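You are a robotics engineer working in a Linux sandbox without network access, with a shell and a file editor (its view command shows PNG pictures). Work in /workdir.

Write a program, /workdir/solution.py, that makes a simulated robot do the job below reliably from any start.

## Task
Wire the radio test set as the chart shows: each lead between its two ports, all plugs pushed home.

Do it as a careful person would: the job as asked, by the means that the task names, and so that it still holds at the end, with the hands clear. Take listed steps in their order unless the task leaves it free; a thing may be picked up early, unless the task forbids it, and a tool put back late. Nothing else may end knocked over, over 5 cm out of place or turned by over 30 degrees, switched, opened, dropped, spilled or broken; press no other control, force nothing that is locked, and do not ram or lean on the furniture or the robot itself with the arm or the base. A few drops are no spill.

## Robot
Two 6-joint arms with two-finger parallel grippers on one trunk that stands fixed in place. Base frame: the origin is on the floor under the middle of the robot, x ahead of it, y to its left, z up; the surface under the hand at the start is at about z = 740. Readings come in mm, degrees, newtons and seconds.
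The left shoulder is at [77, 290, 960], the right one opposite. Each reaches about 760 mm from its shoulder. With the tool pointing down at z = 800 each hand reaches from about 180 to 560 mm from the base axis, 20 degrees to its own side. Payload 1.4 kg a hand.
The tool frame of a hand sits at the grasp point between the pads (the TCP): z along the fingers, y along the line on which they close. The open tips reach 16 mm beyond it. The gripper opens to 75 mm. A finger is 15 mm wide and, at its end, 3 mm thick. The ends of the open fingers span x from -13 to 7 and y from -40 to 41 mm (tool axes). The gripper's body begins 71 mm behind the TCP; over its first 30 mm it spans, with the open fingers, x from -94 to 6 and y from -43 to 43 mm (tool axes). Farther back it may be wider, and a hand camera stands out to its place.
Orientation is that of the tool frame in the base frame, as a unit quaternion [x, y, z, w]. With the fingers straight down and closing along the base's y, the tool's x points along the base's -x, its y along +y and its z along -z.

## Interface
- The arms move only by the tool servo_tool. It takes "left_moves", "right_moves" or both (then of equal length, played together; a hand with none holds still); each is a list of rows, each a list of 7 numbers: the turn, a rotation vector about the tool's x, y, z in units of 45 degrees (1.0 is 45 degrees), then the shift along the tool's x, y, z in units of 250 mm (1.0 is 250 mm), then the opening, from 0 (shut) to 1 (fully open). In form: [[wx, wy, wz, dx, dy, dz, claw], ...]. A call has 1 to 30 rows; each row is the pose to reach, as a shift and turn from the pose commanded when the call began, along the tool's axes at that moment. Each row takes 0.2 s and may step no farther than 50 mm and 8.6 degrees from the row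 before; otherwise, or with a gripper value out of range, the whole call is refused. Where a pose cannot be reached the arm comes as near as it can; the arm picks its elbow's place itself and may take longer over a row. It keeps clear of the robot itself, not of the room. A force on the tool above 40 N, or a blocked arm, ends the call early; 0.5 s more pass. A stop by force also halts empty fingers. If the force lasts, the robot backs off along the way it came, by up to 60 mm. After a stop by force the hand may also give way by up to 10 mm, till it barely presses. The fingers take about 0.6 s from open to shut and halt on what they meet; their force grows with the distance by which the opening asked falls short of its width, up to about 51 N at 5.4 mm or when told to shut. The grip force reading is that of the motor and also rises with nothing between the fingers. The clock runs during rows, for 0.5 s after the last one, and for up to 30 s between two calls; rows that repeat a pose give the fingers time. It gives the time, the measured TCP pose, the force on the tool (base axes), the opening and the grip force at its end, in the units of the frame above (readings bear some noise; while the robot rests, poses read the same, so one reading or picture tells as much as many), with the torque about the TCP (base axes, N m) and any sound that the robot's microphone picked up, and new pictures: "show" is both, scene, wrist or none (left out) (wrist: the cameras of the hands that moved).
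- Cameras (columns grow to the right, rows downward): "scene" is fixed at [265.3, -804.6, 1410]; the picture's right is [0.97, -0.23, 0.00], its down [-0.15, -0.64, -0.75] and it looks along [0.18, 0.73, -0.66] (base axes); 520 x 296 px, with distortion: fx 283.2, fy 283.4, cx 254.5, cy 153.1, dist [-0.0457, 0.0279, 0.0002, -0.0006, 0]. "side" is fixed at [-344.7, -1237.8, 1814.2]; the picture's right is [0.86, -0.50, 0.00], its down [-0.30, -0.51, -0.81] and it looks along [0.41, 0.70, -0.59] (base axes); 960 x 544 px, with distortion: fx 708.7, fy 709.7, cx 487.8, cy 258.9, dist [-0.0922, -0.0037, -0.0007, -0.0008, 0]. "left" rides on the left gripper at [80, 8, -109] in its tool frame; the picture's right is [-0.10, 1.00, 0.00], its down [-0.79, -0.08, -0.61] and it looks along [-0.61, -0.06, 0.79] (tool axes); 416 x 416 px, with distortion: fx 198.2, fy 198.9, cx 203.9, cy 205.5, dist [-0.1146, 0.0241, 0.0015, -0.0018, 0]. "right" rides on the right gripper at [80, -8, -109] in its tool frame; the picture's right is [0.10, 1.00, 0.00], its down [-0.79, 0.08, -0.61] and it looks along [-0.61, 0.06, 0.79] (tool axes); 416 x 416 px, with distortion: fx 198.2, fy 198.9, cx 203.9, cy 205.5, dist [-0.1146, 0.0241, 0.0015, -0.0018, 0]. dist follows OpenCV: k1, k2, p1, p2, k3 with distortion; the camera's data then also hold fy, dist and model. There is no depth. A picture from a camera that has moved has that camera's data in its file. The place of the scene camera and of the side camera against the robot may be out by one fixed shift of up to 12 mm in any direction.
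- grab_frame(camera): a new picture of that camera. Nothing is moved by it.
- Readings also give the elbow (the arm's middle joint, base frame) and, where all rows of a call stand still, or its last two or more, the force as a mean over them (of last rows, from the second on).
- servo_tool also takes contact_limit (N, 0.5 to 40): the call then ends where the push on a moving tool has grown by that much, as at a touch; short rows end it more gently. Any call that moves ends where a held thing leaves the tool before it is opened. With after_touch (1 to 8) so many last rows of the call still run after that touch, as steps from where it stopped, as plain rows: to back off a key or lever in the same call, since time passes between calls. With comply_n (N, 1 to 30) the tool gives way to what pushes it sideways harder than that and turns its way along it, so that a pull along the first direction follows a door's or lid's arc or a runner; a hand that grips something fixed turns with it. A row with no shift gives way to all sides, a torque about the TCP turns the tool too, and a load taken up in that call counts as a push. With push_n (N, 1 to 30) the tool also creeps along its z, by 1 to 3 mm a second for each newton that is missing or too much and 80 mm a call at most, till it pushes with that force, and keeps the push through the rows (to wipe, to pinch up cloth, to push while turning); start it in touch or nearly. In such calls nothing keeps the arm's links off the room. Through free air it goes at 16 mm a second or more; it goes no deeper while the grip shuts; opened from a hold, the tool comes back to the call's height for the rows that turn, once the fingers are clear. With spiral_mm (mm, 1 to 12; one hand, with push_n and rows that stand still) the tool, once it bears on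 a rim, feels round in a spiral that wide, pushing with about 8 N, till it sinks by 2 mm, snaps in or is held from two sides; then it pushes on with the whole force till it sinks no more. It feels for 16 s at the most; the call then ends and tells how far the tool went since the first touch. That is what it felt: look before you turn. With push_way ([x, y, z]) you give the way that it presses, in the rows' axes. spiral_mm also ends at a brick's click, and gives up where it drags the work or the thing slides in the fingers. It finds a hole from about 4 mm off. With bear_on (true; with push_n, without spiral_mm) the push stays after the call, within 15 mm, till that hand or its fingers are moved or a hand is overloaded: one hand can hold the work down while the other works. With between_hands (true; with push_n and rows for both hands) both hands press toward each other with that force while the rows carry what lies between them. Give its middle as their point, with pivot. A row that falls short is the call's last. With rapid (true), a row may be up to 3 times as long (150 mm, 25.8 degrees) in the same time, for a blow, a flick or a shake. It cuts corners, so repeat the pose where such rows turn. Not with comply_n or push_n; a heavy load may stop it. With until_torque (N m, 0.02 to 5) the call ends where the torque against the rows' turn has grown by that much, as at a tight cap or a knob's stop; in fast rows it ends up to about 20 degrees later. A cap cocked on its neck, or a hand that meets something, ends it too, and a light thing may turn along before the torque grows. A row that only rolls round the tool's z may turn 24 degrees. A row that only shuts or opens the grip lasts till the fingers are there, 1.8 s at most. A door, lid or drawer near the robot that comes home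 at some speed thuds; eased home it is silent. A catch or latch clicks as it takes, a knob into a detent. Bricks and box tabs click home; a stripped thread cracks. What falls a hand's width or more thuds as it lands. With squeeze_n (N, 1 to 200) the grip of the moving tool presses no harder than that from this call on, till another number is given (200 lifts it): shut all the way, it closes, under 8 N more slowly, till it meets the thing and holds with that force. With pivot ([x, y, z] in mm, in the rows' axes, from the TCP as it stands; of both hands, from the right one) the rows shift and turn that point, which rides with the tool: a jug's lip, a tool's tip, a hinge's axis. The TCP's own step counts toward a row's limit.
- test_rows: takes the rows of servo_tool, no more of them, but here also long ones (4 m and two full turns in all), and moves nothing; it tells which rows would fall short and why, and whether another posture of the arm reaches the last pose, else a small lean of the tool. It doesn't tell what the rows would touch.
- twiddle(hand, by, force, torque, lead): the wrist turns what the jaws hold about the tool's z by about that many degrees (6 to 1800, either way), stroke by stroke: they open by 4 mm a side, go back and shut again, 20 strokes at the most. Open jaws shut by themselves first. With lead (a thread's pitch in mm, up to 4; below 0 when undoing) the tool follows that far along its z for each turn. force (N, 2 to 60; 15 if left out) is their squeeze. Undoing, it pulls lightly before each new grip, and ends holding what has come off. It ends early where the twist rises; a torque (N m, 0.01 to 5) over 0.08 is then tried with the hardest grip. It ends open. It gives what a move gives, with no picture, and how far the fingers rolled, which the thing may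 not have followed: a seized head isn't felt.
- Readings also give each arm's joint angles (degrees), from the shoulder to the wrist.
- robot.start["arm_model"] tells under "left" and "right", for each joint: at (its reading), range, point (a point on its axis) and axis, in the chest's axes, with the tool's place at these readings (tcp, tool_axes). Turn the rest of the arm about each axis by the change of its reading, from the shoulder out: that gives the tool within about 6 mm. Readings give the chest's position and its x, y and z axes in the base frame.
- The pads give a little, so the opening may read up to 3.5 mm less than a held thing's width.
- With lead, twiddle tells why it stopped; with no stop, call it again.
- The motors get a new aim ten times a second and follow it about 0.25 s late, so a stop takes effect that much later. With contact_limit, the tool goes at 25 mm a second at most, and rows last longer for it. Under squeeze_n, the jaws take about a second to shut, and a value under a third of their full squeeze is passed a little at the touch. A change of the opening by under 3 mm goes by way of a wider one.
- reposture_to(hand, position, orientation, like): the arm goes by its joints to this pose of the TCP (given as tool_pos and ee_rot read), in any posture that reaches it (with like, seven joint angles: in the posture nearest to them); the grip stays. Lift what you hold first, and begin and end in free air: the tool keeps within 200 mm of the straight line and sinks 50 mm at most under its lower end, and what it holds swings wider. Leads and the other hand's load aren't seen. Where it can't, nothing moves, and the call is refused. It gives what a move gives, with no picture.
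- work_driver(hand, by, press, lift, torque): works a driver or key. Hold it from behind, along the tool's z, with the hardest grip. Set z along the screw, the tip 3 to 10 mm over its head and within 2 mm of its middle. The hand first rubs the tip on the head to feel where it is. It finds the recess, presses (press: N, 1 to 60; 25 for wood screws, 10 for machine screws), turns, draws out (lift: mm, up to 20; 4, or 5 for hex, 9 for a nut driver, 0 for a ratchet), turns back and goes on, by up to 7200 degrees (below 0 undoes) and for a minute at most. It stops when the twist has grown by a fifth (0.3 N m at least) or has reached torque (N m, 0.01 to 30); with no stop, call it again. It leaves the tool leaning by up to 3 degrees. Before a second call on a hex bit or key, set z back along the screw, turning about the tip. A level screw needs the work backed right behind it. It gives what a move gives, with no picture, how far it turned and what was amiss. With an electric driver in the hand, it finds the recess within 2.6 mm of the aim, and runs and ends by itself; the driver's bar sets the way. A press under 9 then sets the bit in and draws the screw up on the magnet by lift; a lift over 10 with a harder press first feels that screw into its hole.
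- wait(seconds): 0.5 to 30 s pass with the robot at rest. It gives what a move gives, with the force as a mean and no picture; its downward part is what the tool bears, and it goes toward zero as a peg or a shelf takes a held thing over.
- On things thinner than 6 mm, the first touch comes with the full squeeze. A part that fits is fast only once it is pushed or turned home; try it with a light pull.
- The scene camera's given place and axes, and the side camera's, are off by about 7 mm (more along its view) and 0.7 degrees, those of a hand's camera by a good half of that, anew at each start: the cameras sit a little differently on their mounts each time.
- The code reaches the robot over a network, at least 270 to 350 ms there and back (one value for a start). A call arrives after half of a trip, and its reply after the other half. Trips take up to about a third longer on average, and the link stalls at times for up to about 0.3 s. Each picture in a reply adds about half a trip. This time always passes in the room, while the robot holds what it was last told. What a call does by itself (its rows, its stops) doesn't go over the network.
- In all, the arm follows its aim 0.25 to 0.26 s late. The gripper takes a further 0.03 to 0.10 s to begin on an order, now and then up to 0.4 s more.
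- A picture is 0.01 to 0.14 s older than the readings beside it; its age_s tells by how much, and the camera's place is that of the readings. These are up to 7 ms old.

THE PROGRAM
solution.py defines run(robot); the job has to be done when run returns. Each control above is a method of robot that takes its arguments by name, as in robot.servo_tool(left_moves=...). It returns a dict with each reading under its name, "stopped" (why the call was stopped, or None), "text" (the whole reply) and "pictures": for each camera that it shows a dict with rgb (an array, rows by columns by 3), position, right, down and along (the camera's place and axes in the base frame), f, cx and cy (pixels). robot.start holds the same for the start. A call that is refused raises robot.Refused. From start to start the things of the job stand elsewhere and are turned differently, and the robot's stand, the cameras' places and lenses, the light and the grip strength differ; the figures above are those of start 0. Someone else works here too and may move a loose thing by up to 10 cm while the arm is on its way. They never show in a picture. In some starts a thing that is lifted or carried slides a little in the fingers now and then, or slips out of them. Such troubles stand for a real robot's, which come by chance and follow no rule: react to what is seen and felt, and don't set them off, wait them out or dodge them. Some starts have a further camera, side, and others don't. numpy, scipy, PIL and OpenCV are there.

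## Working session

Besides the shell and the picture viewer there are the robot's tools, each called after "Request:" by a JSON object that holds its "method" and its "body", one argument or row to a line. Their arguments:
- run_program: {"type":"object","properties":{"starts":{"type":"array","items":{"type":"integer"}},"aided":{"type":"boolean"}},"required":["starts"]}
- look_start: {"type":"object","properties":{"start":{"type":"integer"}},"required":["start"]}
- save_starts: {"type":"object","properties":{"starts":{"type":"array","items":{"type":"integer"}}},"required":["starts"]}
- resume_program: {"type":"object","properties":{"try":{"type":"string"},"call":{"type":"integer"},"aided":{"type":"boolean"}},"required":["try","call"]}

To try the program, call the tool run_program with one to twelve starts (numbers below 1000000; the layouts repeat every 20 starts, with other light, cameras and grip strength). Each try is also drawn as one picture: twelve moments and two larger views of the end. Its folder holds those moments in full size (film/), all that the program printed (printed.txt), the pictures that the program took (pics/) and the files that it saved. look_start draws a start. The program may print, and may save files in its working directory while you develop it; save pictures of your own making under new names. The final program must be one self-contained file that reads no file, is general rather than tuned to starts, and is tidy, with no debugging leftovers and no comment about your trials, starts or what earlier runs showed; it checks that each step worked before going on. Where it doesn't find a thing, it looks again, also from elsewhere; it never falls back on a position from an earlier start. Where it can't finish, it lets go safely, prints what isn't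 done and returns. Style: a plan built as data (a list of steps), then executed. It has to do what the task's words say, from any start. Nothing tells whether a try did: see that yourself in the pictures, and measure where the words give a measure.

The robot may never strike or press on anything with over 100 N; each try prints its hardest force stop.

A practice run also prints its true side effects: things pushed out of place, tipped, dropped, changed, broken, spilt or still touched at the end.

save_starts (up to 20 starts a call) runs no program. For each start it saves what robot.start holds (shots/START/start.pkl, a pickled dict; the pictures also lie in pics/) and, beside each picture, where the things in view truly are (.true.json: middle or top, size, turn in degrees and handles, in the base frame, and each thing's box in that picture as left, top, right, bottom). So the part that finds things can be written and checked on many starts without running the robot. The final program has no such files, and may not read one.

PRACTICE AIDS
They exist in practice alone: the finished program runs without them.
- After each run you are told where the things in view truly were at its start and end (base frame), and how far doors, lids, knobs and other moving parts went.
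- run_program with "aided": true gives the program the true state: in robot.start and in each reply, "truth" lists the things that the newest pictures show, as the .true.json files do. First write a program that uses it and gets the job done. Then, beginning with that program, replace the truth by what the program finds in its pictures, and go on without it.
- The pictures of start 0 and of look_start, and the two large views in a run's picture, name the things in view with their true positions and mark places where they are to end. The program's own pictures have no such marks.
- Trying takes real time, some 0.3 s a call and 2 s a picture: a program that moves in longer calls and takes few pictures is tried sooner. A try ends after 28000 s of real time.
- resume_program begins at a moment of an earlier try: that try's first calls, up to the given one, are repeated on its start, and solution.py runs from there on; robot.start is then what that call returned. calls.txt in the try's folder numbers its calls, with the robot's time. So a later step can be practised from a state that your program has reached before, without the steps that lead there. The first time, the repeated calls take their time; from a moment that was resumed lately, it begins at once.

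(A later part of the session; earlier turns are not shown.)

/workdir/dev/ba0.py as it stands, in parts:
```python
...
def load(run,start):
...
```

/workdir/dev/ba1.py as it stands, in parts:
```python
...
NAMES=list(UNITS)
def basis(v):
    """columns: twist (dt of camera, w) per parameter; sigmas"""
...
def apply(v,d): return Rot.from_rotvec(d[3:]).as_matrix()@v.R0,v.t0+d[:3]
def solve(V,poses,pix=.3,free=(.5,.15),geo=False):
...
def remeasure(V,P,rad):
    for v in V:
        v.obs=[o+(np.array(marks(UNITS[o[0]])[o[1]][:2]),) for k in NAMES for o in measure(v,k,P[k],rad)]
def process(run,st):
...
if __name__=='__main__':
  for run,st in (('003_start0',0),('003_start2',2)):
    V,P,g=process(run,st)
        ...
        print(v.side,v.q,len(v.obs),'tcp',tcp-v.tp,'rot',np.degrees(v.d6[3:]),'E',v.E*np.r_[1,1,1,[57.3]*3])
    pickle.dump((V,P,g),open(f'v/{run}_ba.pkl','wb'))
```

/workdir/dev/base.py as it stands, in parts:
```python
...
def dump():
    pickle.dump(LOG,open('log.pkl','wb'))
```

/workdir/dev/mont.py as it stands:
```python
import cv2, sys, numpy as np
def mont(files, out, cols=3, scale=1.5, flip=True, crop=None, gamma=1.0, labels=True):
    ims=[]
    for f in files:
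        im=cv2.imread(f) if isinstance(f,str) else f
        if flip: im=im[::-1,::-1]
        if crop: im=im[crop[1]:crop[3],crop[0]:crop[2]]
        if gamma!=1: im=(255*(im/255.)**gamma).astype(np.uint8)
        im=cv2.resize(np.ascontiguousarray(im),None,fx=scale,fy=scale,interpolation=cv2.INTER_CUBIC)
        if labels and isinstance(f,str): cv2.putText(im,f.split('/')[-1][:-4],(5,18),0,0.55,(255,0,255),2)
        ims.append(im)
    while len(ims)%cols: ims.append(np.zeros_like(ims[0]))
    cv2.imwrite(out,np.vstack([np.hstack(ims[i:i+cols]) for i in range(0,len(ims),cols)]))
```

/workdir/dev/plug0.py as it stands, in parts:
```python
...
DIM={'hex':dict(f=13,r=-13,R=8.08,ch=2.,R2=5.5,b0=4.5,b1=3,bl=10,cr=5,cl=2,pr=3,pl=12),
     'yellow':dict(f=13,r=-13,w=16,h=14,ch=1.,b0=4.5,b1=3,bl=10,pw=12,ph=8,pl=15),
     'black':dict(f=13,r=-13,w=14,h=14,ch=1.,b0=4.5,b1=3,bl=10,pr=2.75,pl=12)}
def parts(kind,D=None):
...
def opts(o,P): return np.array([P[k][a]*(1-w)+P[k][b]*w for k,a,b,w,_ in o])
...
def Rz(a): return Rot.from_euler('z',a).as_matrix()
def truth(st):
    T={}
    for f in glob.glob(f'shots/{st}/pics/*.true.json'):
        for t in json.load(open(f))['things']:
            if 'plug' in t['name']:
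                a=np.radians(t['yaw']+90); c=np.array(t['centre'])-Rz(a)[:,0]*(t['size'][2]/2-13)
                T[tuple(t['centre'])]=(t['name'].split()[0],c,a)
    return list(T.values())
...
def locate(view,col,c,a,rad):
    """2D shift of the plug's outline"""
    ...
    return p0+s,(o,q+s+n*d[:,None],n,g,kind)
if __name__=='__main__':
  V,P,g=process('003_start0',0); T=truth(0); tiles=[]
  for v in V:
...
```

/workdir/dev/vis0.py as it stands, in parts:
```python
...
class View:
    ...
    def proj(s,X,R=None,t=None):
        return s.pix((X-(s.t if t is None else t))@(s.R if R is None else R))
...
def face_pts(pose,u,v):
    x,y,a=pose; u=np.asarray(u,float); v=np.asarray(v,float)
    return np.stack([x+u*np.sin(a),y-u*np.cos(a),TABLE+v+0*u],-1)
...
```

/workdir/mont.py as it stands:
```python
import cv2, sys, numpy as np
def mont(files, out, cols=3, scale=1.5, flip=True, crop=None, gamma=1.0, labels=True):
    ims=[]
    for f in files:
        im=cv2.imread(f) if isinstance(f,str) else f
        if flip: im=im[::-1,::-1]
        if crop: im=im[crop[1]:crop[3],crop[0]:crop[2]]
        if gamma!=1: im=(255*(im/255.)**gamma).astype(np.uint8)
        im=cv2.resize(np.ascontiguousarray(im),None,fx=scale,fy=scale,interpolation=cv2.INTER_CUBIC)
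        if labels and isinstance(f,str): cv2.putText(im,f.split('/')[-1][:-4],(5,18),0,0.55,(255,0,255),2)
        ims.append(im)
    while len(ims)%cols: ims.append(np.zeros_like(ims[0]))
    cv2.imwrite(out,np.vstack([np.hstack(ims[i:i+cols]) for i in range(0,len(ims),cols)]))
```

```bash
cd /workdir; cat > dev/ba2.py <<'EOF'
import sys; sys.path.insert(0,'dev')
from plug0 import *
import ba1
_fp=ba1.face_pts
def solve2(V,poses,pix=.2,free=(.5,.15),drop=(),verbose=True,extra=None):
    for v in V:
        v.B,sig,nm=basis(v)
        if extra:
            B,s,n_=extra(v); v.B=np.c_[v.B,B]; sig=np.r_[sig,s]; nm=nm+n_
    sig=np.array([1e-9 if k[:2] in drop else s for k,s in zip(nm,sig)])
    n=len(sig); fs=np.r_[[free[0]]*3,[np.radians(free[1])]*3]
    # geometry: per unit pitch, port v, label v
    N=2*n+18
    def unpack(x): return dict(left=x[:n]*sig,right=x[n:2*n]*sig),{k:np.array(poses[k])+x[2*n+3*i:2*n+3*i+3]*[1,1,.01] for i,k in enumerate(NAMES)},dict(zip(NAMES,x[2*n+9:].reshape(3,3)))
    def res(v,x,e):
        cal,P,g=unpack(x); R,t=apply(v,v.B@cal[v.side]+e*fs)
        X=np.array([o[4] if o[0]=='plug' else face_pts(P[o[0]],o[4][0]*(1+g[o[0]][0]/UNITS[o[0]]['pitch']),o[4][1]+g[o[0]][2-o[1]%2]) for o in v.obs])
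        w=np.array([[.5 if o[0]=='plug' else pix] for o in v.obs])
        return ((v.proj(X,R,t)-np.array([o[2] for o in v.obs]))/w).ravel()
    x=np.zeros(N); E=np.zeros((len(V),6)); pr=np.r_[np.ones(2*n),[1e-4]*9,[1e-2]*9]
    for it in range(5):
        H=np.diag(pr); b=-pr*x; keep=[]; cost=0
        for i,v in enumerate(V):
            if not v.obs: keep.append(None); continue
            r=res(v,x,E[i]); J=np.zeros((len(r),N+6))
            for k in list(range(n) if v.side=='left' else range(n,2*n))+list(range(2*n,N)):
                y=x.copy(); y[k]+=1e-3; J[:,k]=(res(v,y,E[i])-r)*1e3
            for k in range(6):
                y=E[i].copy(); y[k]+=1e-3; J[:,N+k]=(res(v,x,y)-r)*1e3
            w=1/np.sqrt(1+(np.repeat(np.linalg.norm(r.reshape(-1,2),axis=1),2)/(3 if it else 1e3))**2); J*=w[:,None]; r=r*w; cost+=r@r+E[i]@E[i]
            A=J.T@J; g=-J.T@r; D=np.linalg.inv(A[N:,N:]+np.eye(6)); ge=g[N:]-E[i]
            H+=A[:N,:N]-A[:N,N:]@D@A[N:,:N]; b+=g[:N]-A[:N,N:]@D@ge; keep.append((D,ge,A[N:,:N]))
        dx=np.linalg.solve(H,b); x+=dx
        for i,k in enumerate(keep):
            if k: E[i]+=k[0]@(k[1]-k[2]@dx)
    cal,P,g=unpack(x); allr=[];pr_=[]
    for i,v in enumerate(V):
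        v.d6=v.B@cal[v.side]+E[i]*fs; v.R,v.t=apply(v,v.d6); v.E=E[i]*fs
        if v.obs:
            for o,r in zip(v.obs,res(v,x,E[i]).reshape(-1,2)): (pr_ if o[0]=='plug' else allr).append(r*(.5 if o[0]=='plug' else pix))
    print('cost',round(cost),'prior',round(x[:2*n]@x[:2*n]),'n',len(allr),'rms',np.sqrt(np.mean(np.square(allr),0)),'plugs',len(pr_),np.median(np.abs(pr_),0),'E rms',np.sqrt(np.mean(E**2,0))*np.r_[[free[0]]*3,[free[1]]*3])
    sd=np.sqrt(np.diag(np.linalg.inv(H)))[:2*n]*np.r_[sig,sig]
    if verbose:
        print({k:(p*[1,1,57.3]).round(1).tolist() for k,p in P.items()}); print(g)
        for s,o in (('left',0),('right',n)):
            print(' '.join(f"{k}:{cal[s][i]*(1 if k[1]=='t' else 57.3):.2f}({sd[i+o]*(1 if k[1]=='t' else 57.3):.1f})" for i,k in enumerate(nm) if sig[i]>1e-8))
    return cal,P,g
if __name__=='__main__':
  for run,st in (('003_start0',0),('003_start2',2)):
    V,P,g=process(run,st); T=truth(st); remeasure(V,P,4)
    for rad in (24,6,4):
        for v in V:
            v.obs=[o for o in v.obs if o[0]!='plug']; v.plugs=[]
            for col,c,a in T:
                r=locate(v,col,c,a,rad)
                if r: v.obs.append(('plug',0,r[0],1,c)); v.plugs.append((col,c,a,r))
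        cal,P,g=solve2(V,P,verbose=rad==4)
    pickle.dump((V,P,g),open(f'v/{run}_ba.pkl','wb'))
    for v in V[::4]:
        R,t=v.R,v.t; tcp=R@v.R0.T@(v.tp-v.t0)+t
        print(v.side,v.q,len(v.obs),'tcp',tcp-v.tp,'rot',np.degrees(v.d6[3:]),'E',v.E*np.r_[1,1,1,[57.3]*3])
EOF
python3 dev/ba2.py | grep -v "^[qgmb][0-9tr][0-9]* "
```

```text
n 62 rms [1.43 2.82] med [0.7  0.56] E rms [0.04 0.08 0.05 0.02 0.02 0.02]
n 463 rms [0.07 0.07] med [0.05 0.04] E rms [0.47 0.39 0.29 0.05 0.1  0.14]
n 510 rms [0.07 0.07] med [0.05 0.04] E rms [0.5  0.41 0.31 0.05 0.1  0.14]
n 509 rms [0.07 0.07] med [0.05 0.04] E rms [0.5  0.41 0.31 0.05 0.1  0.14]
n 510 rms [0.07 0.07] med [0.05 0.04] E rms [0.5  0.41 0.31 0.05 0.1  0.14]
{'analyser': [485.8, 277.6, -1.6], 'switch': [476.8, -42.5, -1.6], 'chamber': [468.0, -362.7, -1.5]}
[[-0.14  0.09 -0.07  0.07 -0.06  0.1  -0.2   0.04 -0.15  0.07 -0.17  0.15 -0.28  0.21 -0.14  0.21  0.02  0.25 -0.24  0.03 -0.12  0.14  0.    0.19]
 [-1.19 -1.27 -0.93 -1.02 -0.74 -0.73 -0.23 -0.26  0.22 -0.02  0.24  0.16  0.42  0.38  0.61  0.58  0.83  0.77  1.3   1.18  1.55  1.38  1.62  1.59]]
cost 527 prior 72 n 509 rms [0.1  0.08] plugs 78 [0.27 0.26] E rms [0.52 0.49 0.37 0.06 0.11 0.14]
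cost 530 prior 78 n 509 rms [0.11 0.08] plugs 88 [0.34 0.25] E rms [0.5  0.49 0.37 0.06 0.11 0.14]
cost 530 prior 78 n 509 rms [0.11 0.08] plugs 90 [0.34 0.29] E rms [0.51 0.49 0.37 0.06 0.11 0.14]
{'analyser': [474.8, 289.6, 0.0], 'switch': [475.1, -29.9, -0.0], 'chamber': [475.2, -350.0, 0.0]}
{'analyser': array([-0.25,  8.76,  8.72]), 'switch': array([-0.01,  8.66,  8.74]), 'chamber': array([0.09, 8.64, 8.75])}
q0:-0.44(0.1) q1:-1.35(0.3) q2:1.51(0.2) q3:-4.15(0.2) q4:-2.13(0.2) q5:-0.05(1.3) g1:1.03(0.2) g2:0.35(0.2) g3:1.70(0.6) g4:-0.33(1.4) mt0:-9.37(0.5) mt1:2.30(1.1) mt2:7.80(0.7) mr0:-0.80(0.2) mr1:-0.28(0.1) mr2:-0.68(1.3) bt0:-8.76(0.7) bt1:1.80(0.7) bt2:5.15(1.2) br0:0.46(0.1) br1:-1.24(0.2) br2:0.23(0.1)
q0:0.37(0.1) q1:-0.58(0.3) q2:-0.35(0.3) q3:1.08(0.2) q4:1.60(0.1) q5:0.69(1.3) g1:0.39(0.2) g2:0.82(0.3) g3:3.18(0.6) g4:1.45(1.4) mt0:-4.72(0.5) mt1:1.12(1.1) mt2:11.03(0.6) mr0:-0.16(0.1) mr1:0.26(0.1) mr2:1.76(1.3) bt0:6.18(0.7) bt1:0.01(0.7) bt2:-1.57(1.2) br0:0.03(0.1) br1:-0.91(0.2) br2:0.22(0.1)
left [ -4.2 -11.7   0.  127.3  45.2  87.7  -0.4] 14 tcp [ 9.48  1.44 -1.96] rot [-0.79 -4.48  0.84] E [-0.66  0.48 -0.12 -0.04  0.23  0.01]
left [ 34.6  16.    0.  137.9 -16.7 105.8  17. ] 17 tcp [ 5.4  -1.68  9.13] rot [-2.27 -2.95  0.35] E [ 0.66  0.9  -0.37  0.03 -0.05  0.11]
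left [ 56.   43.5   0.   66.4  55.7 101.6  32.8] 13 tcp [ 5.02 -8.69 -6.81] rot [-2.24 -1.07  1.06] E [-0.05 -0.17 -0.84 -0.04  0.27  0.08]
left [ 43.8  27.3   0.  112.1  14.4 115.1  49.6] 18 tcp [ 4.58 -0.75  1.8 ] rot [-2.28 -1.83  0.49] E [-0.02 -0.74 -0.36  0.09  0.09 -0.24]
left [  9.    7.2   0.  142.6  -7.5  79.2 -18.4] 12 tcp [ 5.29 -6.47  8.69] rot [-1.67 -4.07  0.36] E [-0.52 -0.22  0.03 -0.05  0.14  0.02]
left [  4.6  26.1   0.  113.4  31.6  84.8 -28. ] 6 tcp [ 7.77 -6.23 -3.27] rot [-1.5  -4.63  1.04] E [ 0.19 -0.02  0.79 -0.06 -0.19 -0.06]
right [ 11.4   5.2   0.  153.7 -17.4 113.7  22.3] 7 tcp [11.01 -6.58 -7.29] rot [ 0.41 -0.23 -2.13] E [-0.01 -0.27 -0.06  0.09  0.02 -0.09]
right [31.7 32.6  0.  90.5 65.2 85.7 40. ] 12 tcp [  6.26  -3.78 -13.11] rot [-2.13 -0.71 -1.38] E [ 0.34  0.22 -0.26 -0.07 -0.07  0.25]
right [ 51.8  24.    0.  117.1   2.  116.3  29.7] 22 tcp [11.86 -2.22 -8.13] rot [-0.33 -0.06 -1.84] E [-0.88  0.4   0.03  0.01  0.13  0.16]
right [16.4 25.1  0.  92.9 70.7 87.4 26. ] 16 tcp [  4.98  -2.97 -12.43] rot [-1.97 -0.19 -1.46] E [ 0.09  0.1  -0.09 -0.02 -0.05  0.16]
right [-24.    8.6   0.  135.6  14.   62.1 -60.1] 9 tcp [  6.5    7.41 -10.39] rot [ 0.27  1.98 -2.01] E [ 0.06  0.14  0.   -0.04  0.06 -0.05]
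n 56 rms [1.01 0.92] med [0.61 0.42] E rms [0.03 0.04 0.04 0.02 0.02 0.03]
n 460 rms [0.1  0.24] med [0.04 0.04] E rms [0.39 0.38 0.32 0.17 0.16 0.14]
n 494 rms [0.09 0.08] med [0.05 0.04] E rms [0.52 0.42 0.34 0.18 0.17 0.14]
n 495 rms [0.09 0.08] med [0.05 0.04] E rms [0.52 0.41 0.34 0.18 0.17 0.14]
n 495 rms [0.09 0.08] med [0.05 0.04] E rms [0.52 0.41 0.34 0.18 0.17 0.14]
{'analyser': [518.2, 128.3, -1.5], 'switch': [509.9, -190.4, -1.5], 'chamber': [501.8, -509.5, -1.3]}
[[ 0.06  0.41 -0.07  0.14 -0.38 -0.16  0.26  0.58  0.13  0.37 -0.07  0.2  -0.4   0.03 -0.44 -0.07 -0.37 -0.22 -0.06  0.23 -0.09  0.13 -0.15 -0.06]
 [-0.93 -0.89 -0.7  -0.58 -0.48 -0.38 -0.1  -0.04  0.24  0.12  0.19  0.28  0.38  0.41  0.49  0.57  0.68  0.73  1.19  1.13  1.33  1.27  1.37  1.37]]
cost 679 prior 94 n 495 rms [0.11 0.09] plugs 85 [0.33 0.4 ] E rms [0.53 0.54 0.35 0.21 0.19 0.16]
cost 607 prior 94 n 495 rms [0.11 0.08] plugs 75 [0.29 0.37] E rms [0.55 0.56 0.35 0.22 0.19 0.15]
cost 612 prior 94 n 495 rms [0.11 0.09] plugs 77 [0.26 0.39] E rms [0.56 0.56 0.35 0.22 0.19 0.15]
{'analyser': [524.9, 139.9, 0.0], 'switch': [525.0, -180.3, 0.0], 'chamber': [525.0, -500.2, 0.1]}
{'analyser': array([0.08, 9.14, 9.21]), 'switch': array([0.02, 9.15, 9.21]), 'chamber': array([-0.05,  9.26,  9.34])}
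q0:-0.66(0.1) q1:0.61(0.3) q2:0.36(0.2) q3:-1.46(0.2) q4:-2.01(0.2) q5:-0.52(1.3) g1:-0.48(0.2) g2:0.68(0.2) g3:2.67(0.7) g4:0.50(1.5) mt0:1.34(0.6) mt1:0.30(1.2) mt2:-2.40(0.9) mr0:-0.23(0.2) mr1:-0.46(0.2) mr2:3.22(1.3) bt0:-2.27(0.9) bt1:-1.95(0.8) bt2:4.66(1.4) br0:0.26(0.1) br1:-1.19(0.2) br2:-0.02(0.2)
q0:-0.11(0.1) q1:-0.04(0.3) q2:-0.58(0.3) q3:3.61(0.2) q4:0.48(0.1) q5:0.49(1.3) g1:0.29(0.2) g2:0.85(0.3) g3:3.80(0.6) g4:1.17(1.4) mt0:3.63(0.5) mt1:1.50(1.1) mt2:-5.64(0.7) mr0:-0.11(0.1) mr1:0.13(0.1) mr2:0.60(1.3) bt0:15.50(0.7) bt1:0.00(0.7) bt2:-0.48(1.2) br0:-0.04(0.1) br1:-1.29(0.2) br2:0.30(0.1)
left [ -4.3 -11.4   0.  127.1  45.2  87.4  -1.4] 9 tcp [-4.67 -3.75  1.07] rot [-0.26 -1.65 -3.4 ] E [-0.14  0.48  0.02 -0.08  0.02  0.05]
left [ 34.5  16.1   0.  137.7 -16.8 105.7  17. ] 17 tcp [-7.06 -0.03  0.85] rot [ 1.75 -1.29 -3.01] E [ 0.6  -0.09  0.14 -0.07 -0.04  0.18]
left [ 56.1  43.3   0.   66.5  56.2 101.7  32.9] 2 tcp [-4.95  0.14  0.65] rot [ 0.34 -0.2  -3.08] E [-0.69  0.81 -0.36  0.23  0.33  0.27]
left [ 43.9  27.2   0.  112.5  13.8 114.9  49.3] 13 tcp [-7.05 -2.1  -0.15] rot [ 1.55 -0.13 -3.35] E [-0.17 -0.55 -0.2   0.18  0.16 -0.24]
left [  8.8   7.4   0.  142.8  -7.9  79.4 -18.5] 8 tcp [-7.72 -1.31  2.24] rot [ 0.85 -2.36 -3.4 ] E [-0.03  0.14  0.2   0.09 -0.09 -0.02]
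left [  4.7  25.9   0.  114.   31.1  84.7 -28.2] 4 tcp [-4.5  -2.53  2.63] rot [-1.28 -2.22 -3.36] E [-0.02 -0.15  0.05 -0.03 -0.02 -0.05]
right [ 11.5   5.1   0.  153.6 -17.5 113.9  22.3] 19 tcp [-5.1  -1.04 -7.43] rot [-0.32  2.69 -0.86] E [-0.07 -0.16  0.09  0.11  0.02 -0.06]
right [31.7 32.5  0.  91.2 64.6 86.  39.8] 13 tcp [ 2.32 -6.73  7.73] rot [-2.56  1.69 -0.59] E [ 0.53  0.13 -0.33 -0.08 -0.07  0.25]
right [ 51.7  23.5   0.  117.4   2.  116.5  29.6] 17 tcp [ -1.2  -14.05  -9.04] rot [-3.04  1.7  -0.71] E [-0.87  0.07 -0.1   0.01  0.14  0.07]
right [16.2 25.3  0.  92.5 70.9 87.7 25.9] 13 tcp [-0.16 -3.11  9.03] rot [-1.59  2.2  -0.68] E [-0.05  0.19  0.23 -0.   -0.1   0.15]
right [-24.5   8.6   0.  135.8  14.4  61.8 -60.6] 8 tcp [-6.35  2.56 -4.14] rot [ 1.7   3.26 -0.86] E [ 0.04  0.03 -0.14 -0.06  0.09 -0.02]
```

```bash
cd /workdir; cat > dev/ba3.py <<'EOF'
import sys; sys.path.insert(0,'dev')
from ba2 import *
def rot(v,a,p): return np.r_[np.cross(a,v.t0-p),a]
def ex_base(v):
    c=[rot(v,a,v.tw[0][1]) for a in np.eye(3)[:2]]+[np.r_[a,0,0,0] for a in np.eye(3)]
    return np.array(c).T,[.02,.02,10,10,10],['Br0','Br1','Bt0','Bt1','Bt2']
def ex_links(v):
    B,s,n=ex_base(v); c=[]
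    for j in (1,2,3):
        d=v.tw[j+1][1]-v.tw[j][1]; c.append(np.r_[d/np.linalg.norm(d),0,0,0])
    c.append(np.r_[v.tw[1][0],0,0,0]); c.append(np.r_[np.cross(v.tw[1][0],[0,0,1]),0,0,0])
    return np.c_[B,np.array(c).T],s+[3]*5,n+['Lt1','Lt2','Lt3','Lt4','Lt5']
def ex_tilt(v):
    B,s,n=ex_links(v); c=[]
    for j in (0,1,2,3,4):
        a=v.tw[j+1][0]; d=np.cross(v.tw[j][0],a)
        if j in(1,2):
            d=v.tw[j+1][1]-v.tw[j][1]; d/=np.linalg.norm(d); c.append(rot(v,np.cross(d,a),v.tw[j+1][1]))
        c.append(rot(v,d/np.linalg.norm(d),v.tw[j+1][1]))
    return np.c_[B,np.array(c).T],s+[.01]*7,n+[f'T_{i}' for i in range(7)]
def ex_scale(v):
    B,s,n=ex_links(v); q=np.radians(v.q[[0,1,3,4,5,6]]-[20,20,120,10,90,0])
    return np.c_[B,np.array([rot(v,*v.tw[j])*q[j] for j in range(6)]).T],s+[.01]*6,n+[f'S_{i}' for i in range(6)]
def ex_back(v):
    B,s,n=ex_links(v)
    return np.c_[B,np.array([rot(v,*v.tw[j])*v.dq[j] for j in range(6)]).T],s+[.005]*6,n+[f'K_{i}' for i in range(6)]
for run,st in (('003_start0',0),('003_start2',2)):
    V,P,g=pickle.load(open(f'v/{run}_ba.pkl','rb'))
    for i,v in enumerate(V): v.dq=np.sign(v.q-V[i-1].q)[[0,1,3,4,5,6]]
    for ex in (ex_base,ex_links,ex_tilt,ex_scale,ex_back):
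        print(ex.__name__); solve2(V,P,drop=('br','bt'),extra=ex,verbose=ex in(ex_base,ex_back,ex_scale))
EOF
python3 dev/ba3.py
```

```text
ex_base
cost 453 prior 43 n 509 rms [0.1  0.07] plugs 90 [0.37 0.32] E rms [0.41 0.45 0.21 0.06 0.1  0.14]
{'analyser': [475.1, 290.0, -0.0], 'switch': [475.1, -30.0, -0.1], 'chamber': [474.9, -350.0, -0.0]}
{'analyser': array([-0.06,  9.02,  9.03]), 'switch': array([0.  , 8.93, 8.99]), 'chamber': array([0.06, 8.86, 8.95])}
q0:-0.38(0.1) q1:-0.48(0.3) q2:1.25(0.2) q3:-4.02(0.2) q4:-1.85(0.1) q5:-0.02(1.3) g1:0.55(0.2) g2:0.11(0.2) g3:2.49(0.6) g4:0.55(1.4) mt0:-9.86(0.5) mt1:1.78(1.1) mt2:8.02(0.8) mr0:-0.70(0.1) mr1:-0.33(0.1) mr2:-0.92(1.3) Br0:0.42(0.1) Br1:-1.71(0.2) Bt0:-12.79(0.7) Bt1:1.92(0.7) Bt2:-2.08(1.7)
q0:0.50(0.1) q1:-0.70(0.3) q2:0.15(0.2) q3:0.94(0.2) q4:1.70(0.1) q5:0.67(1.3) g1:0.52(0.2) g2:0.40(0.3) g3:2.89(0.6) g4:1.39(1.4) mt0:-4.16(0.5) mt1:1.00(1.1) mt2:9.88(0.7) mr0:-0.29(0.1) mr1:0.17(0.1) mr2:1.72(1.3) Br0:0.04(0.1) Br1:-0.89(0.2) Bt0:6.39(0.7) Bt1:-0.27(0.7) Bt2:-6.66(1.6)
ex_links
cost 447 prior 44 n 509 rms [0.1  0.07] plugs 90 [0.36 0.36] E rms [0.4  0.43 0.19 0.06 0.09 0.14]
ex_tilt
cost 431 prior 45 n 509 rms [0.1  0.07] plugs 90 [0.35 0.35] E rms [0.37 0.41 0.18 0.07 0.08 0.13]
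ex_scale
cost 433 prior 44 n 509 rms [0.1  0.07] plugs 90 [0.34 0.36] E rms [0.39 0.43 0.19 0.06 0.08 0.13]
{'analyser': [475.2, 290.0, -0.0], 'switch': [475.2, -29.9, -0.0], 'chamber': [475.1, -350.0, 0.0]}
{'analyser': array([-0.03,  8.92,  8.96]), 'switch': array([-0.  ,  8.84,  8.91]), 'chamber': array([0.08, 8.8 , 8.89])}
q0:-0.36(0.1) q1:-0.39(0.7) q2:0.78(0.4) q3:-4.01(0.3) q4:-1.93(0.2) q5:0.03(1.3) g1:0.90(0.6) g2:0.26(0.4) g3:2.36(1.1) g4:0.23(1.5) mt0:-9.80(0.6) mt1:1.68(1.1) mt2:8.25(1.0) mr0:-0.82(0.2) mr1:-0.27(0.1) mr2:-0.92(1.3) Br0:0.41(0.1) Br1:-1.76(0.2) Bt0:-13.27(1.2) Bt1:1.67(1.0) Bt2:-0.97(2.2) Lt1:-0.85(1.2) Lt2:0.21(1.4) Lt3:-0.35(1.2) Lt4:0.85(0.9) Lt5:-0.96(2.0) S_0:-0.06(0.2) S_1:-0.29(0.4) S_2:0.12(0.3) S_3:-0.03(0.2) S_4:-0.18(0.3) S_5:-0.16(0.1)
q0:0.47(0.1) q1:-0.41(0.7) q2:-0.54(0.5) q3:1.29(0.3) q4:1.67(0.1) q5:0.63(1.3) g1:0.48(0.7) g2:0.90(0.6) g3:1.35(1.2) g4:0.05(1.5) mt0:-4.58(0.6) mt1:0.95(1.1) mt2:10.91(0.9) mr0:-0.22(0.1) mr1:0.18(0.1) mr2:1.78(1.3) Br0:0.06(0.1) Br1:-0.99(0.2) Bt0:4.64(1.3) Bt1:0.17(0.9) Bt2:-6.50(2.4) Lt1:-0.76(1.4) Lt2:-0.12(1.6) Lt3:-1.36(1.4) Lt4:-0.60(0.8) Lt5:0.87(2.0) S_0:-0.13(0.1) S_1:-0.10(0.5) S_2:-0.06(0.3) S_3:-0.43(0.2) S_4:-0.50(0.2) S_5:-0.18(0.1)
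ex_back
cost 362 prior 42 n 509 rms [0.09 0.07] plugs 90 [0.35 0.33] E rms [0.25 0.22 0.15 0.05 0.07 0.08]
{'analyser': [475.1, 289.9, -0.0], 'switch': [475.1, -30.0, -0.0], 'chamber': [474.9, -350.0, 0.0]}
{'analyser': array([-0.08,  9.04,  9.05]), 'switch': array([-0.  ,  8.92,  8.98]), 'chamber': array([0.05, 8.86, 8.94])}
q0:-0.49(0.1) q1:-0.13(0.6) q2:0.96(0.4) q3:-4.06(0.2) q4:-1.92(0.2) q5:0.03(1.3) g1:0.52(0.3) g2:0.15(0.3) g3:2.22(0.7) g4:0.42(1.5) mt0:-10.05(0.5) mt1:1.44(1.1) mt2:7.62(1.0) mr0:-0.79(0.2) mr1:-0.24(0.1) mr2:-0.74(1.3) Br0:0.33(0.1) Br1:-1.80(0.2) Bt0:-13.07(0.8) Bt1:1.86(0.9) Bt2:-2.24(2.2) Lt1:-0.50(0.9) Lt2:0.23(1.1) Lt3:-0.46(1.2) Lt4:0.19(0.9) Lt5:-0.78(1.8) K_0:-0.11(0.0) K_1:-0.04(0.0) K_2:-0.01(0.0) K_3:0.01(0.0) K_4:-0.09(0.0) K_5:-0.06(0.0)
q0:0.46(0.1) q1:-0.39(0.6) q2:-0.02(0.5) q3:1.00(0.2) q4:1.68(0.1) q5:0.55(1.3) g1:0.47(0.3) g2:0.31(0.5) g3:2.54(0.8) g4:1.21(1.4) mt0:-4.45(0.6) mt1:1.36(1.1) mt2:9.54(0.8) mr0:-0.30(0.1) mr1:0.15(0.2) mr2:1.84(1.3) Br0:0.08(0.1) Br1:-0.94(0.2) Bt0:5.92(0.9) Bt1:-0.33(0.9) Bt2:-6.70(2.3) Lt1:-0.59(0.8) Lt2:-0.29(1.4) Lt3:-0.48(1.4) Lt4:-0.20(0.7) Lt5:0.17(1.8) K_0:-0.16(0.0) K_1:-0.03(0.0) K_2:-0.00(0.0) K_3:-0.02(0.1) K_4:-0.11(0.0) K_5:-0.06(0.0)
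ex_base
cost 591 prior 29 n 495 rms [0.1  0.09] plugs 77 [0.26 0.38] E rms [0.53 0.56 0.27 0.2  0.19 0.16]
{'analyser': [525.0, 139.9, -0.0], 'switch': [524.9, -180.3, 0.0], 'chamber': [524.7, -500.1, -0.0]}
{'analyser': array([0.11, 9.13, 9.22]), 'switch': array([0.01, 9.12, 9.17]), 'chamber': array([-0.11,  9.23,  9.3 ])}
q0:-0.51(0.1) q1:0.97(0.4) q2:0.36(0.2) q3:-1.36(0.2) q4:-1.59(0.2) q5:-0.58(1.3) g1:-0.69(0.2) g2:0.49(0.2) g3:2.93(0.6) g4:0.85(1.5) mt0:1.59(0.6) mt1:0.86(1.2) mt2:-2.42(0.9) mr0:0.16(0.2) mr1:-0.76(0.1) mr2:2.98(1.3) Br0:0.38(0.1) Br1:-0.91(0.2) Bt0:-3.40(0.8) Bt1:-3.27(0.9) Bt2:1.79(2.0)
q0:0.09(0.1) q1:-0.02(0.3) q2:0.23(0.2) q3:3.23(0.2) q4:0.59(0.1) q5:0.53(1.3) g1:0.34(0.2) g2:0.29(0.3) g3:3.04(0.6) g4:1.31(1.4) mt0:4.91(0.5) mt1:1.57(1.1) mt2:-7.48(0.7) mr0:-0.25(0.1) mr1:0.06(0.1) mr2:0.47(1.3) Br0:-0.03(0.1) Br1:-1.17(0.2) Bt0:16.97(0.8) Bt1:-0.59(0.7) Bt2:-6.06(1.6)
ex_links
cost 569 prior 29 n 495 rms [0.1  0.09] plugs 77 [0.25 0.43] E rms [0.51 0.5  0.23 0.21 0.18 0.16]
ex_tilt
cost 540 prior 28 n 495 rms [0.1  0.09] plugs 77 [0.28 0.42] E rms [0.48 0.48 0.22 0.2  0.17 0.15]
ex_scale
cost 463 prior 38 n 495 rms [0.1  0.08] plugs 77 [0.26 0.41] E rms [0.45 0.47 0.19 0.14 0.13 0.16]
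{'analyser': [525.1, 139.9, -0.0], 'switch': [525.0, -180.4, 0.0], 'chamber': [524.9, -500.2, 0.0]}
{'analyser': array([0.14, 9.11, 9.21]), 'switch': array([0.02, 9.08, 9.14]), 'chamber': array([-0.08,  9.15,  9.22])}
q0:-0.31(0.1) q1:-1.11(0.8) q2:-0.65(0.5) q3:0.48(0.3) q4:-1.95(0.2) q5:-0.66(1.3) g1:1.21(0.6) g2:1.63(0.4) g3:-3.00(1.1) g4:0.22(1.5) mt0:-0.15(0.7) mt1:0.06(1.2) mt2:-1.54(1.1) mr0:-0.43(0.2) mr1:-0.52(0.2) mr2:2.68(1.3) Br0:0.22(0.1) Br1:-1.54(0.2) Bt0:-6.30(1.4) Bt1:-1.35(1.5) Bt2:-4.40(2.6) Lt1:-0.16(1.3) Lt2:1.74(1.3) Lt3:0.22(1.5) Lt4:2.09(1.2) Lt5:-0.19(2.3) S_0:-0.21(0.2) S_1:-0.46(0.4) S_2:0.47(0.3) S_3:-1.16(0.2) S_4:-0.75(0.3) S_5:-0.17(0.2)
q0:0.02(0.1) q1:0.36(0.7) q2:-0.76(0.5) q3:3.55(0.3) q4:0.64(0.1) q5:0.52(1.3) g1:0.41(0.7) g2:0.99(0.6) g3:1.78(1.2) g4:0.12(1.5) mt0:4.12(0.6) mt1:1.52(1.1) mt2:-6.21(0.9) mr0:-0.22(0.1) mr1:0.04(0.1) mr2:0.47(1.3) Br0:0.04(0.1) Br1:-1.29(0.2) Bt0:14.00(1.3) Bt1:-0.71(0.9) Bt2:-5.32(2.4) Lt1:-0.90(1.4) Lt2:0.65(1.6) Lt3:-1.55(1.4) Lt4:0.02(0.7) Lt5:0.72(2.0) S_0:-0.27(0.1) S_1:-0.12(0.5) S_2:0.02(0.3) S_3:-0.33(0.2) S_4:-0.56(0.2) S_5:-0.19(0.1)
ex_back
cost 479 prior 27 n 495 rms [0.1  0.09] plugs 77 [0.25 0.38] E rms [0.46 0.38 0.21 0.19 0.17 0.11]
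{'analyser': [525.2, 139.9, -0.1], 'switch': [524.9, -180.4, -0.0], 'chamber': [524.6, -500.1, -0.0]}
{'analyser': array([0.15, 9.13, 9.24]), 'switch': array([0.01, 9.11, 9.18]), 'chamber': array([-0.16,  9.22,  9.27])}
q0:-0.57(0.1) q1:0.65(0.7) q2:0.39(0.4) q3:-0.83(0.2) q4:-1.62(0.2) q5:-0.61(1.3) g1:-0.49(0.3) g2:0.25(0.3) g3:0.94(0.9) g4:0.51(1.5) mt0:0.32(0.7) mt1:0.10(1.2) mt2:-2.24(1.1) mr0:0.00(0.2) mr1:-0.66(0.2) mr2:3.08(1.3) Br0:0.21(0.1) Br1:-0.99(0.2) Bt0:-4.81(1.0) Bt1:-1.62(1.2) Bt2:-4.81(2.6) Lt1:4.12(1.1) Lt2:1.03(1.2) Lt3:-1.44(1.4) Lt4:-0.37(1.1) Lt5:-0.83(2.1) K_0:-0.10(0.0) K_1:-0.11(0.0) K_2:-0.01(0.0) K_3:-0.17(0.1) K_4:-0.12(0.0) K_5:-0.03(0.0)
q0:-0.02(0.1) q1:0.31(0.5) q2:-0.24(0.5) q3:3.34(0.2) q4:0.62(0.1) q5:0.43(1.3) g1:0.38(0.3) g2:0.41(0.5) g3:2.66(0.8) g4:0.89(1.4) mt0:4.23(0.6) mt1:1.77(1.2) mt2:-7.33(0.8) mr0:-0.27(0.1) mr1:0.00(0.2) mr2:0.52(1.3) Br0:0.06(0.1) Br1:-1.13(0.2) Bt0:15.76(0.9) Bt1:-0.68(1.0) Bt2:-5.14(2.3) Lt1:-0.45(0.8) Lt2:1.01(1.5) Lt3:-0.64(1.4) Lt4:0.24(0.8) Lt5:-1.04(1.8) K_0:-0.14(0.0) K_1:-0.06(0.0) K_2:-0.01(0.0) K_3:-0.03(0.1) K_4:-0.14(0.0) K_5:-0.05(0.0)
```

```bash
cd /workdir; cat > dev/dims.py <<'EOF'
import sys; sys.path.insert(0,'dev')
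from ba2 import *
import plug0
from mont import mont
data=[]
BL={'003_start0':[('black',np.array([458.,-281,747]),np.radians(-27)),('black',np.array([497.,-205,747]),np.radians(-27))]}
for run,st in (('003_start0',0),('003_start2',2)):
    V,P,g=pickle.load(open(f'v/{run}_ba.pkl','rb'))
    for v in V:
        for col,c,a,r in v.plugs:
            if np.linalg.norm(c-v.t)<230: data.append((v,col,c,a))
print(len(data))
for kind,keys in (('hex',['f','r','R','ch','R2','b0','b1','bl','cr','cl','pr','pl']),('yellow',['f','r','w','h','ch','b0','b1','bl','pw','ph','pl'])):
  for it in range(3):
    D=DIM[kind]; obs=[]
    for v,col,c,a in data:
        if (col if col in DIM else 'hex')!=kind: continue
        r=locate(v,col,c,a,2)
        if r: obs.append((v,c,a,r[0]-v.proj(c),r[1]))
    def f(x):
        P=parts(kind,dict(zip(keys,x))); out=[]
        for v,c,a,s,(o,q,n,g,_) in obs:
            e=((v.proj(opts(o,P)@Rz(a).T+c)+s-q)*n).sum(1)*np.minimum(g/60,1); out.append(e)
        return np.r_[np.concatenate(out),(x-[D[k] for k in keys])*.3,(x[0]+x[1])*10]
    r=least_squares(f,np.array([D[k] for k in keys],float),loss='cauchy',f_scale=.4)
    D.update(zip(keys,r.x)); print(kind,len(obs),{k:round(float(D[k]),2) for k in keys},np.median(np.abs(r.fun)))
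tiles=[]
for v,col,c,a in sorted(data,key=lambda d:np.linalg.norm(d[2]-d[0].t))[:18]:
    r=locate(v,col,c,a,2)
    if not r: continue
    o,q,n,gg,kind=r[1]; x,y=np.clip(r[0],30,385).astype(int)
    im=cv2.resize(v.rgb[y-30:y+30,x-30:x+30,::-1],None,fx=5,fy=5,interpolation=cv2.INTER_CUBIC)
    m=v.proj(opts(o,parts(kind))@Rz(a).T+c)+r[0]-v.proj(c)
    for p in m: cv2.circle(im,tuple(np.round((p-[x-30,y-30]+.5)*5-.5).astype(int).tolist()),1,(255,0,255),-1)
    tiles.append(im)
mont(tiles[:12],'v/a.png',cols=6,scale=1)
ims=[cv2.imread(f'shots/{s}/pics/000_{c}.png') for s in (7,16) for c in ('left','right')]
mont(ims,'v/b.png',cols=2,scale=4,crop=(110,150,320,260),gamma=.55)
a=cv2.imread('v/a.png');b=cv2.imread('v/b.png'); cv2.imwrite('v/a.png',np.vstack([a,np.pad(b,((0,0),(0,a.shape[1]-b.shape[1]),(0,0)))]))
EOF
python3 dev/dims.py
```

```text
88
hex 62 {'f': 12.55, 'r': -12.55, 'R': 8.01, 'ch': 2.57, 'R2': 5.49, 'b0': 4.6, 'b1': 2.54, 'bl': 9.54, 'cr': 5.57, 'cl': 1.66, 'pr': 2.87, 'pl': 12.56} 0.21308191469337429
hex 62 {'f': 12.44, 'r': -12.43, 'R': 8.01, 'ch': 2.64, 'R2': 5.63, 'b0': 4.6, 'b1': 2.76, 'bl': 9.24, 'cr': 6.71, 'cl': 0.61, 'pr': 2.84, 'pl': 12.68} 0.20496585457092212
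hex 62 {'f': 12.37, 'r': -12.37, 'R': 8.01, 'ch': 2.55, 'R2': 5.74, 'b0': 4.59, 'b1': 2.85, 'bl': 9.05, 'cr': 7.04, 'cl': 0.44, 'pr': 2.81, 'pl': 12.71} 0.2092514668279169
yellow 26 {'f': 14.25, 'r': -14.24, 'w': 14.95, 'h': 12.34, 'ch': 2.08, 'b0': 4.43, 'b1': 3.11, 'bl': 8.49, 'pw': 11.03, 'ph': 8.51, 'pl': 11.6} 0.25687905387809085
yellow 26 {'f': 14.48, 'r': -14.48, 'w': 14.96, 'h': 12.32, 'ch': 2.33, 'b0': 4.38, 'b1': 3.11, 'bl': 8.25, 'pw': 11.01, 'ph': 8.57, 'pl': 11.19} 0.16159990327700124
yellow 26 {'f': 14.53, 'r': -14.53, 'w': 14.96, 'h': 12.33, 'ch': 2.4, 'b0': 4.36, 'b1': 3.13, 'bl': 8.14, 'pw': 10.91, 'ph': 8.63, 'pl': 11.09} 0.15899517493738194
```

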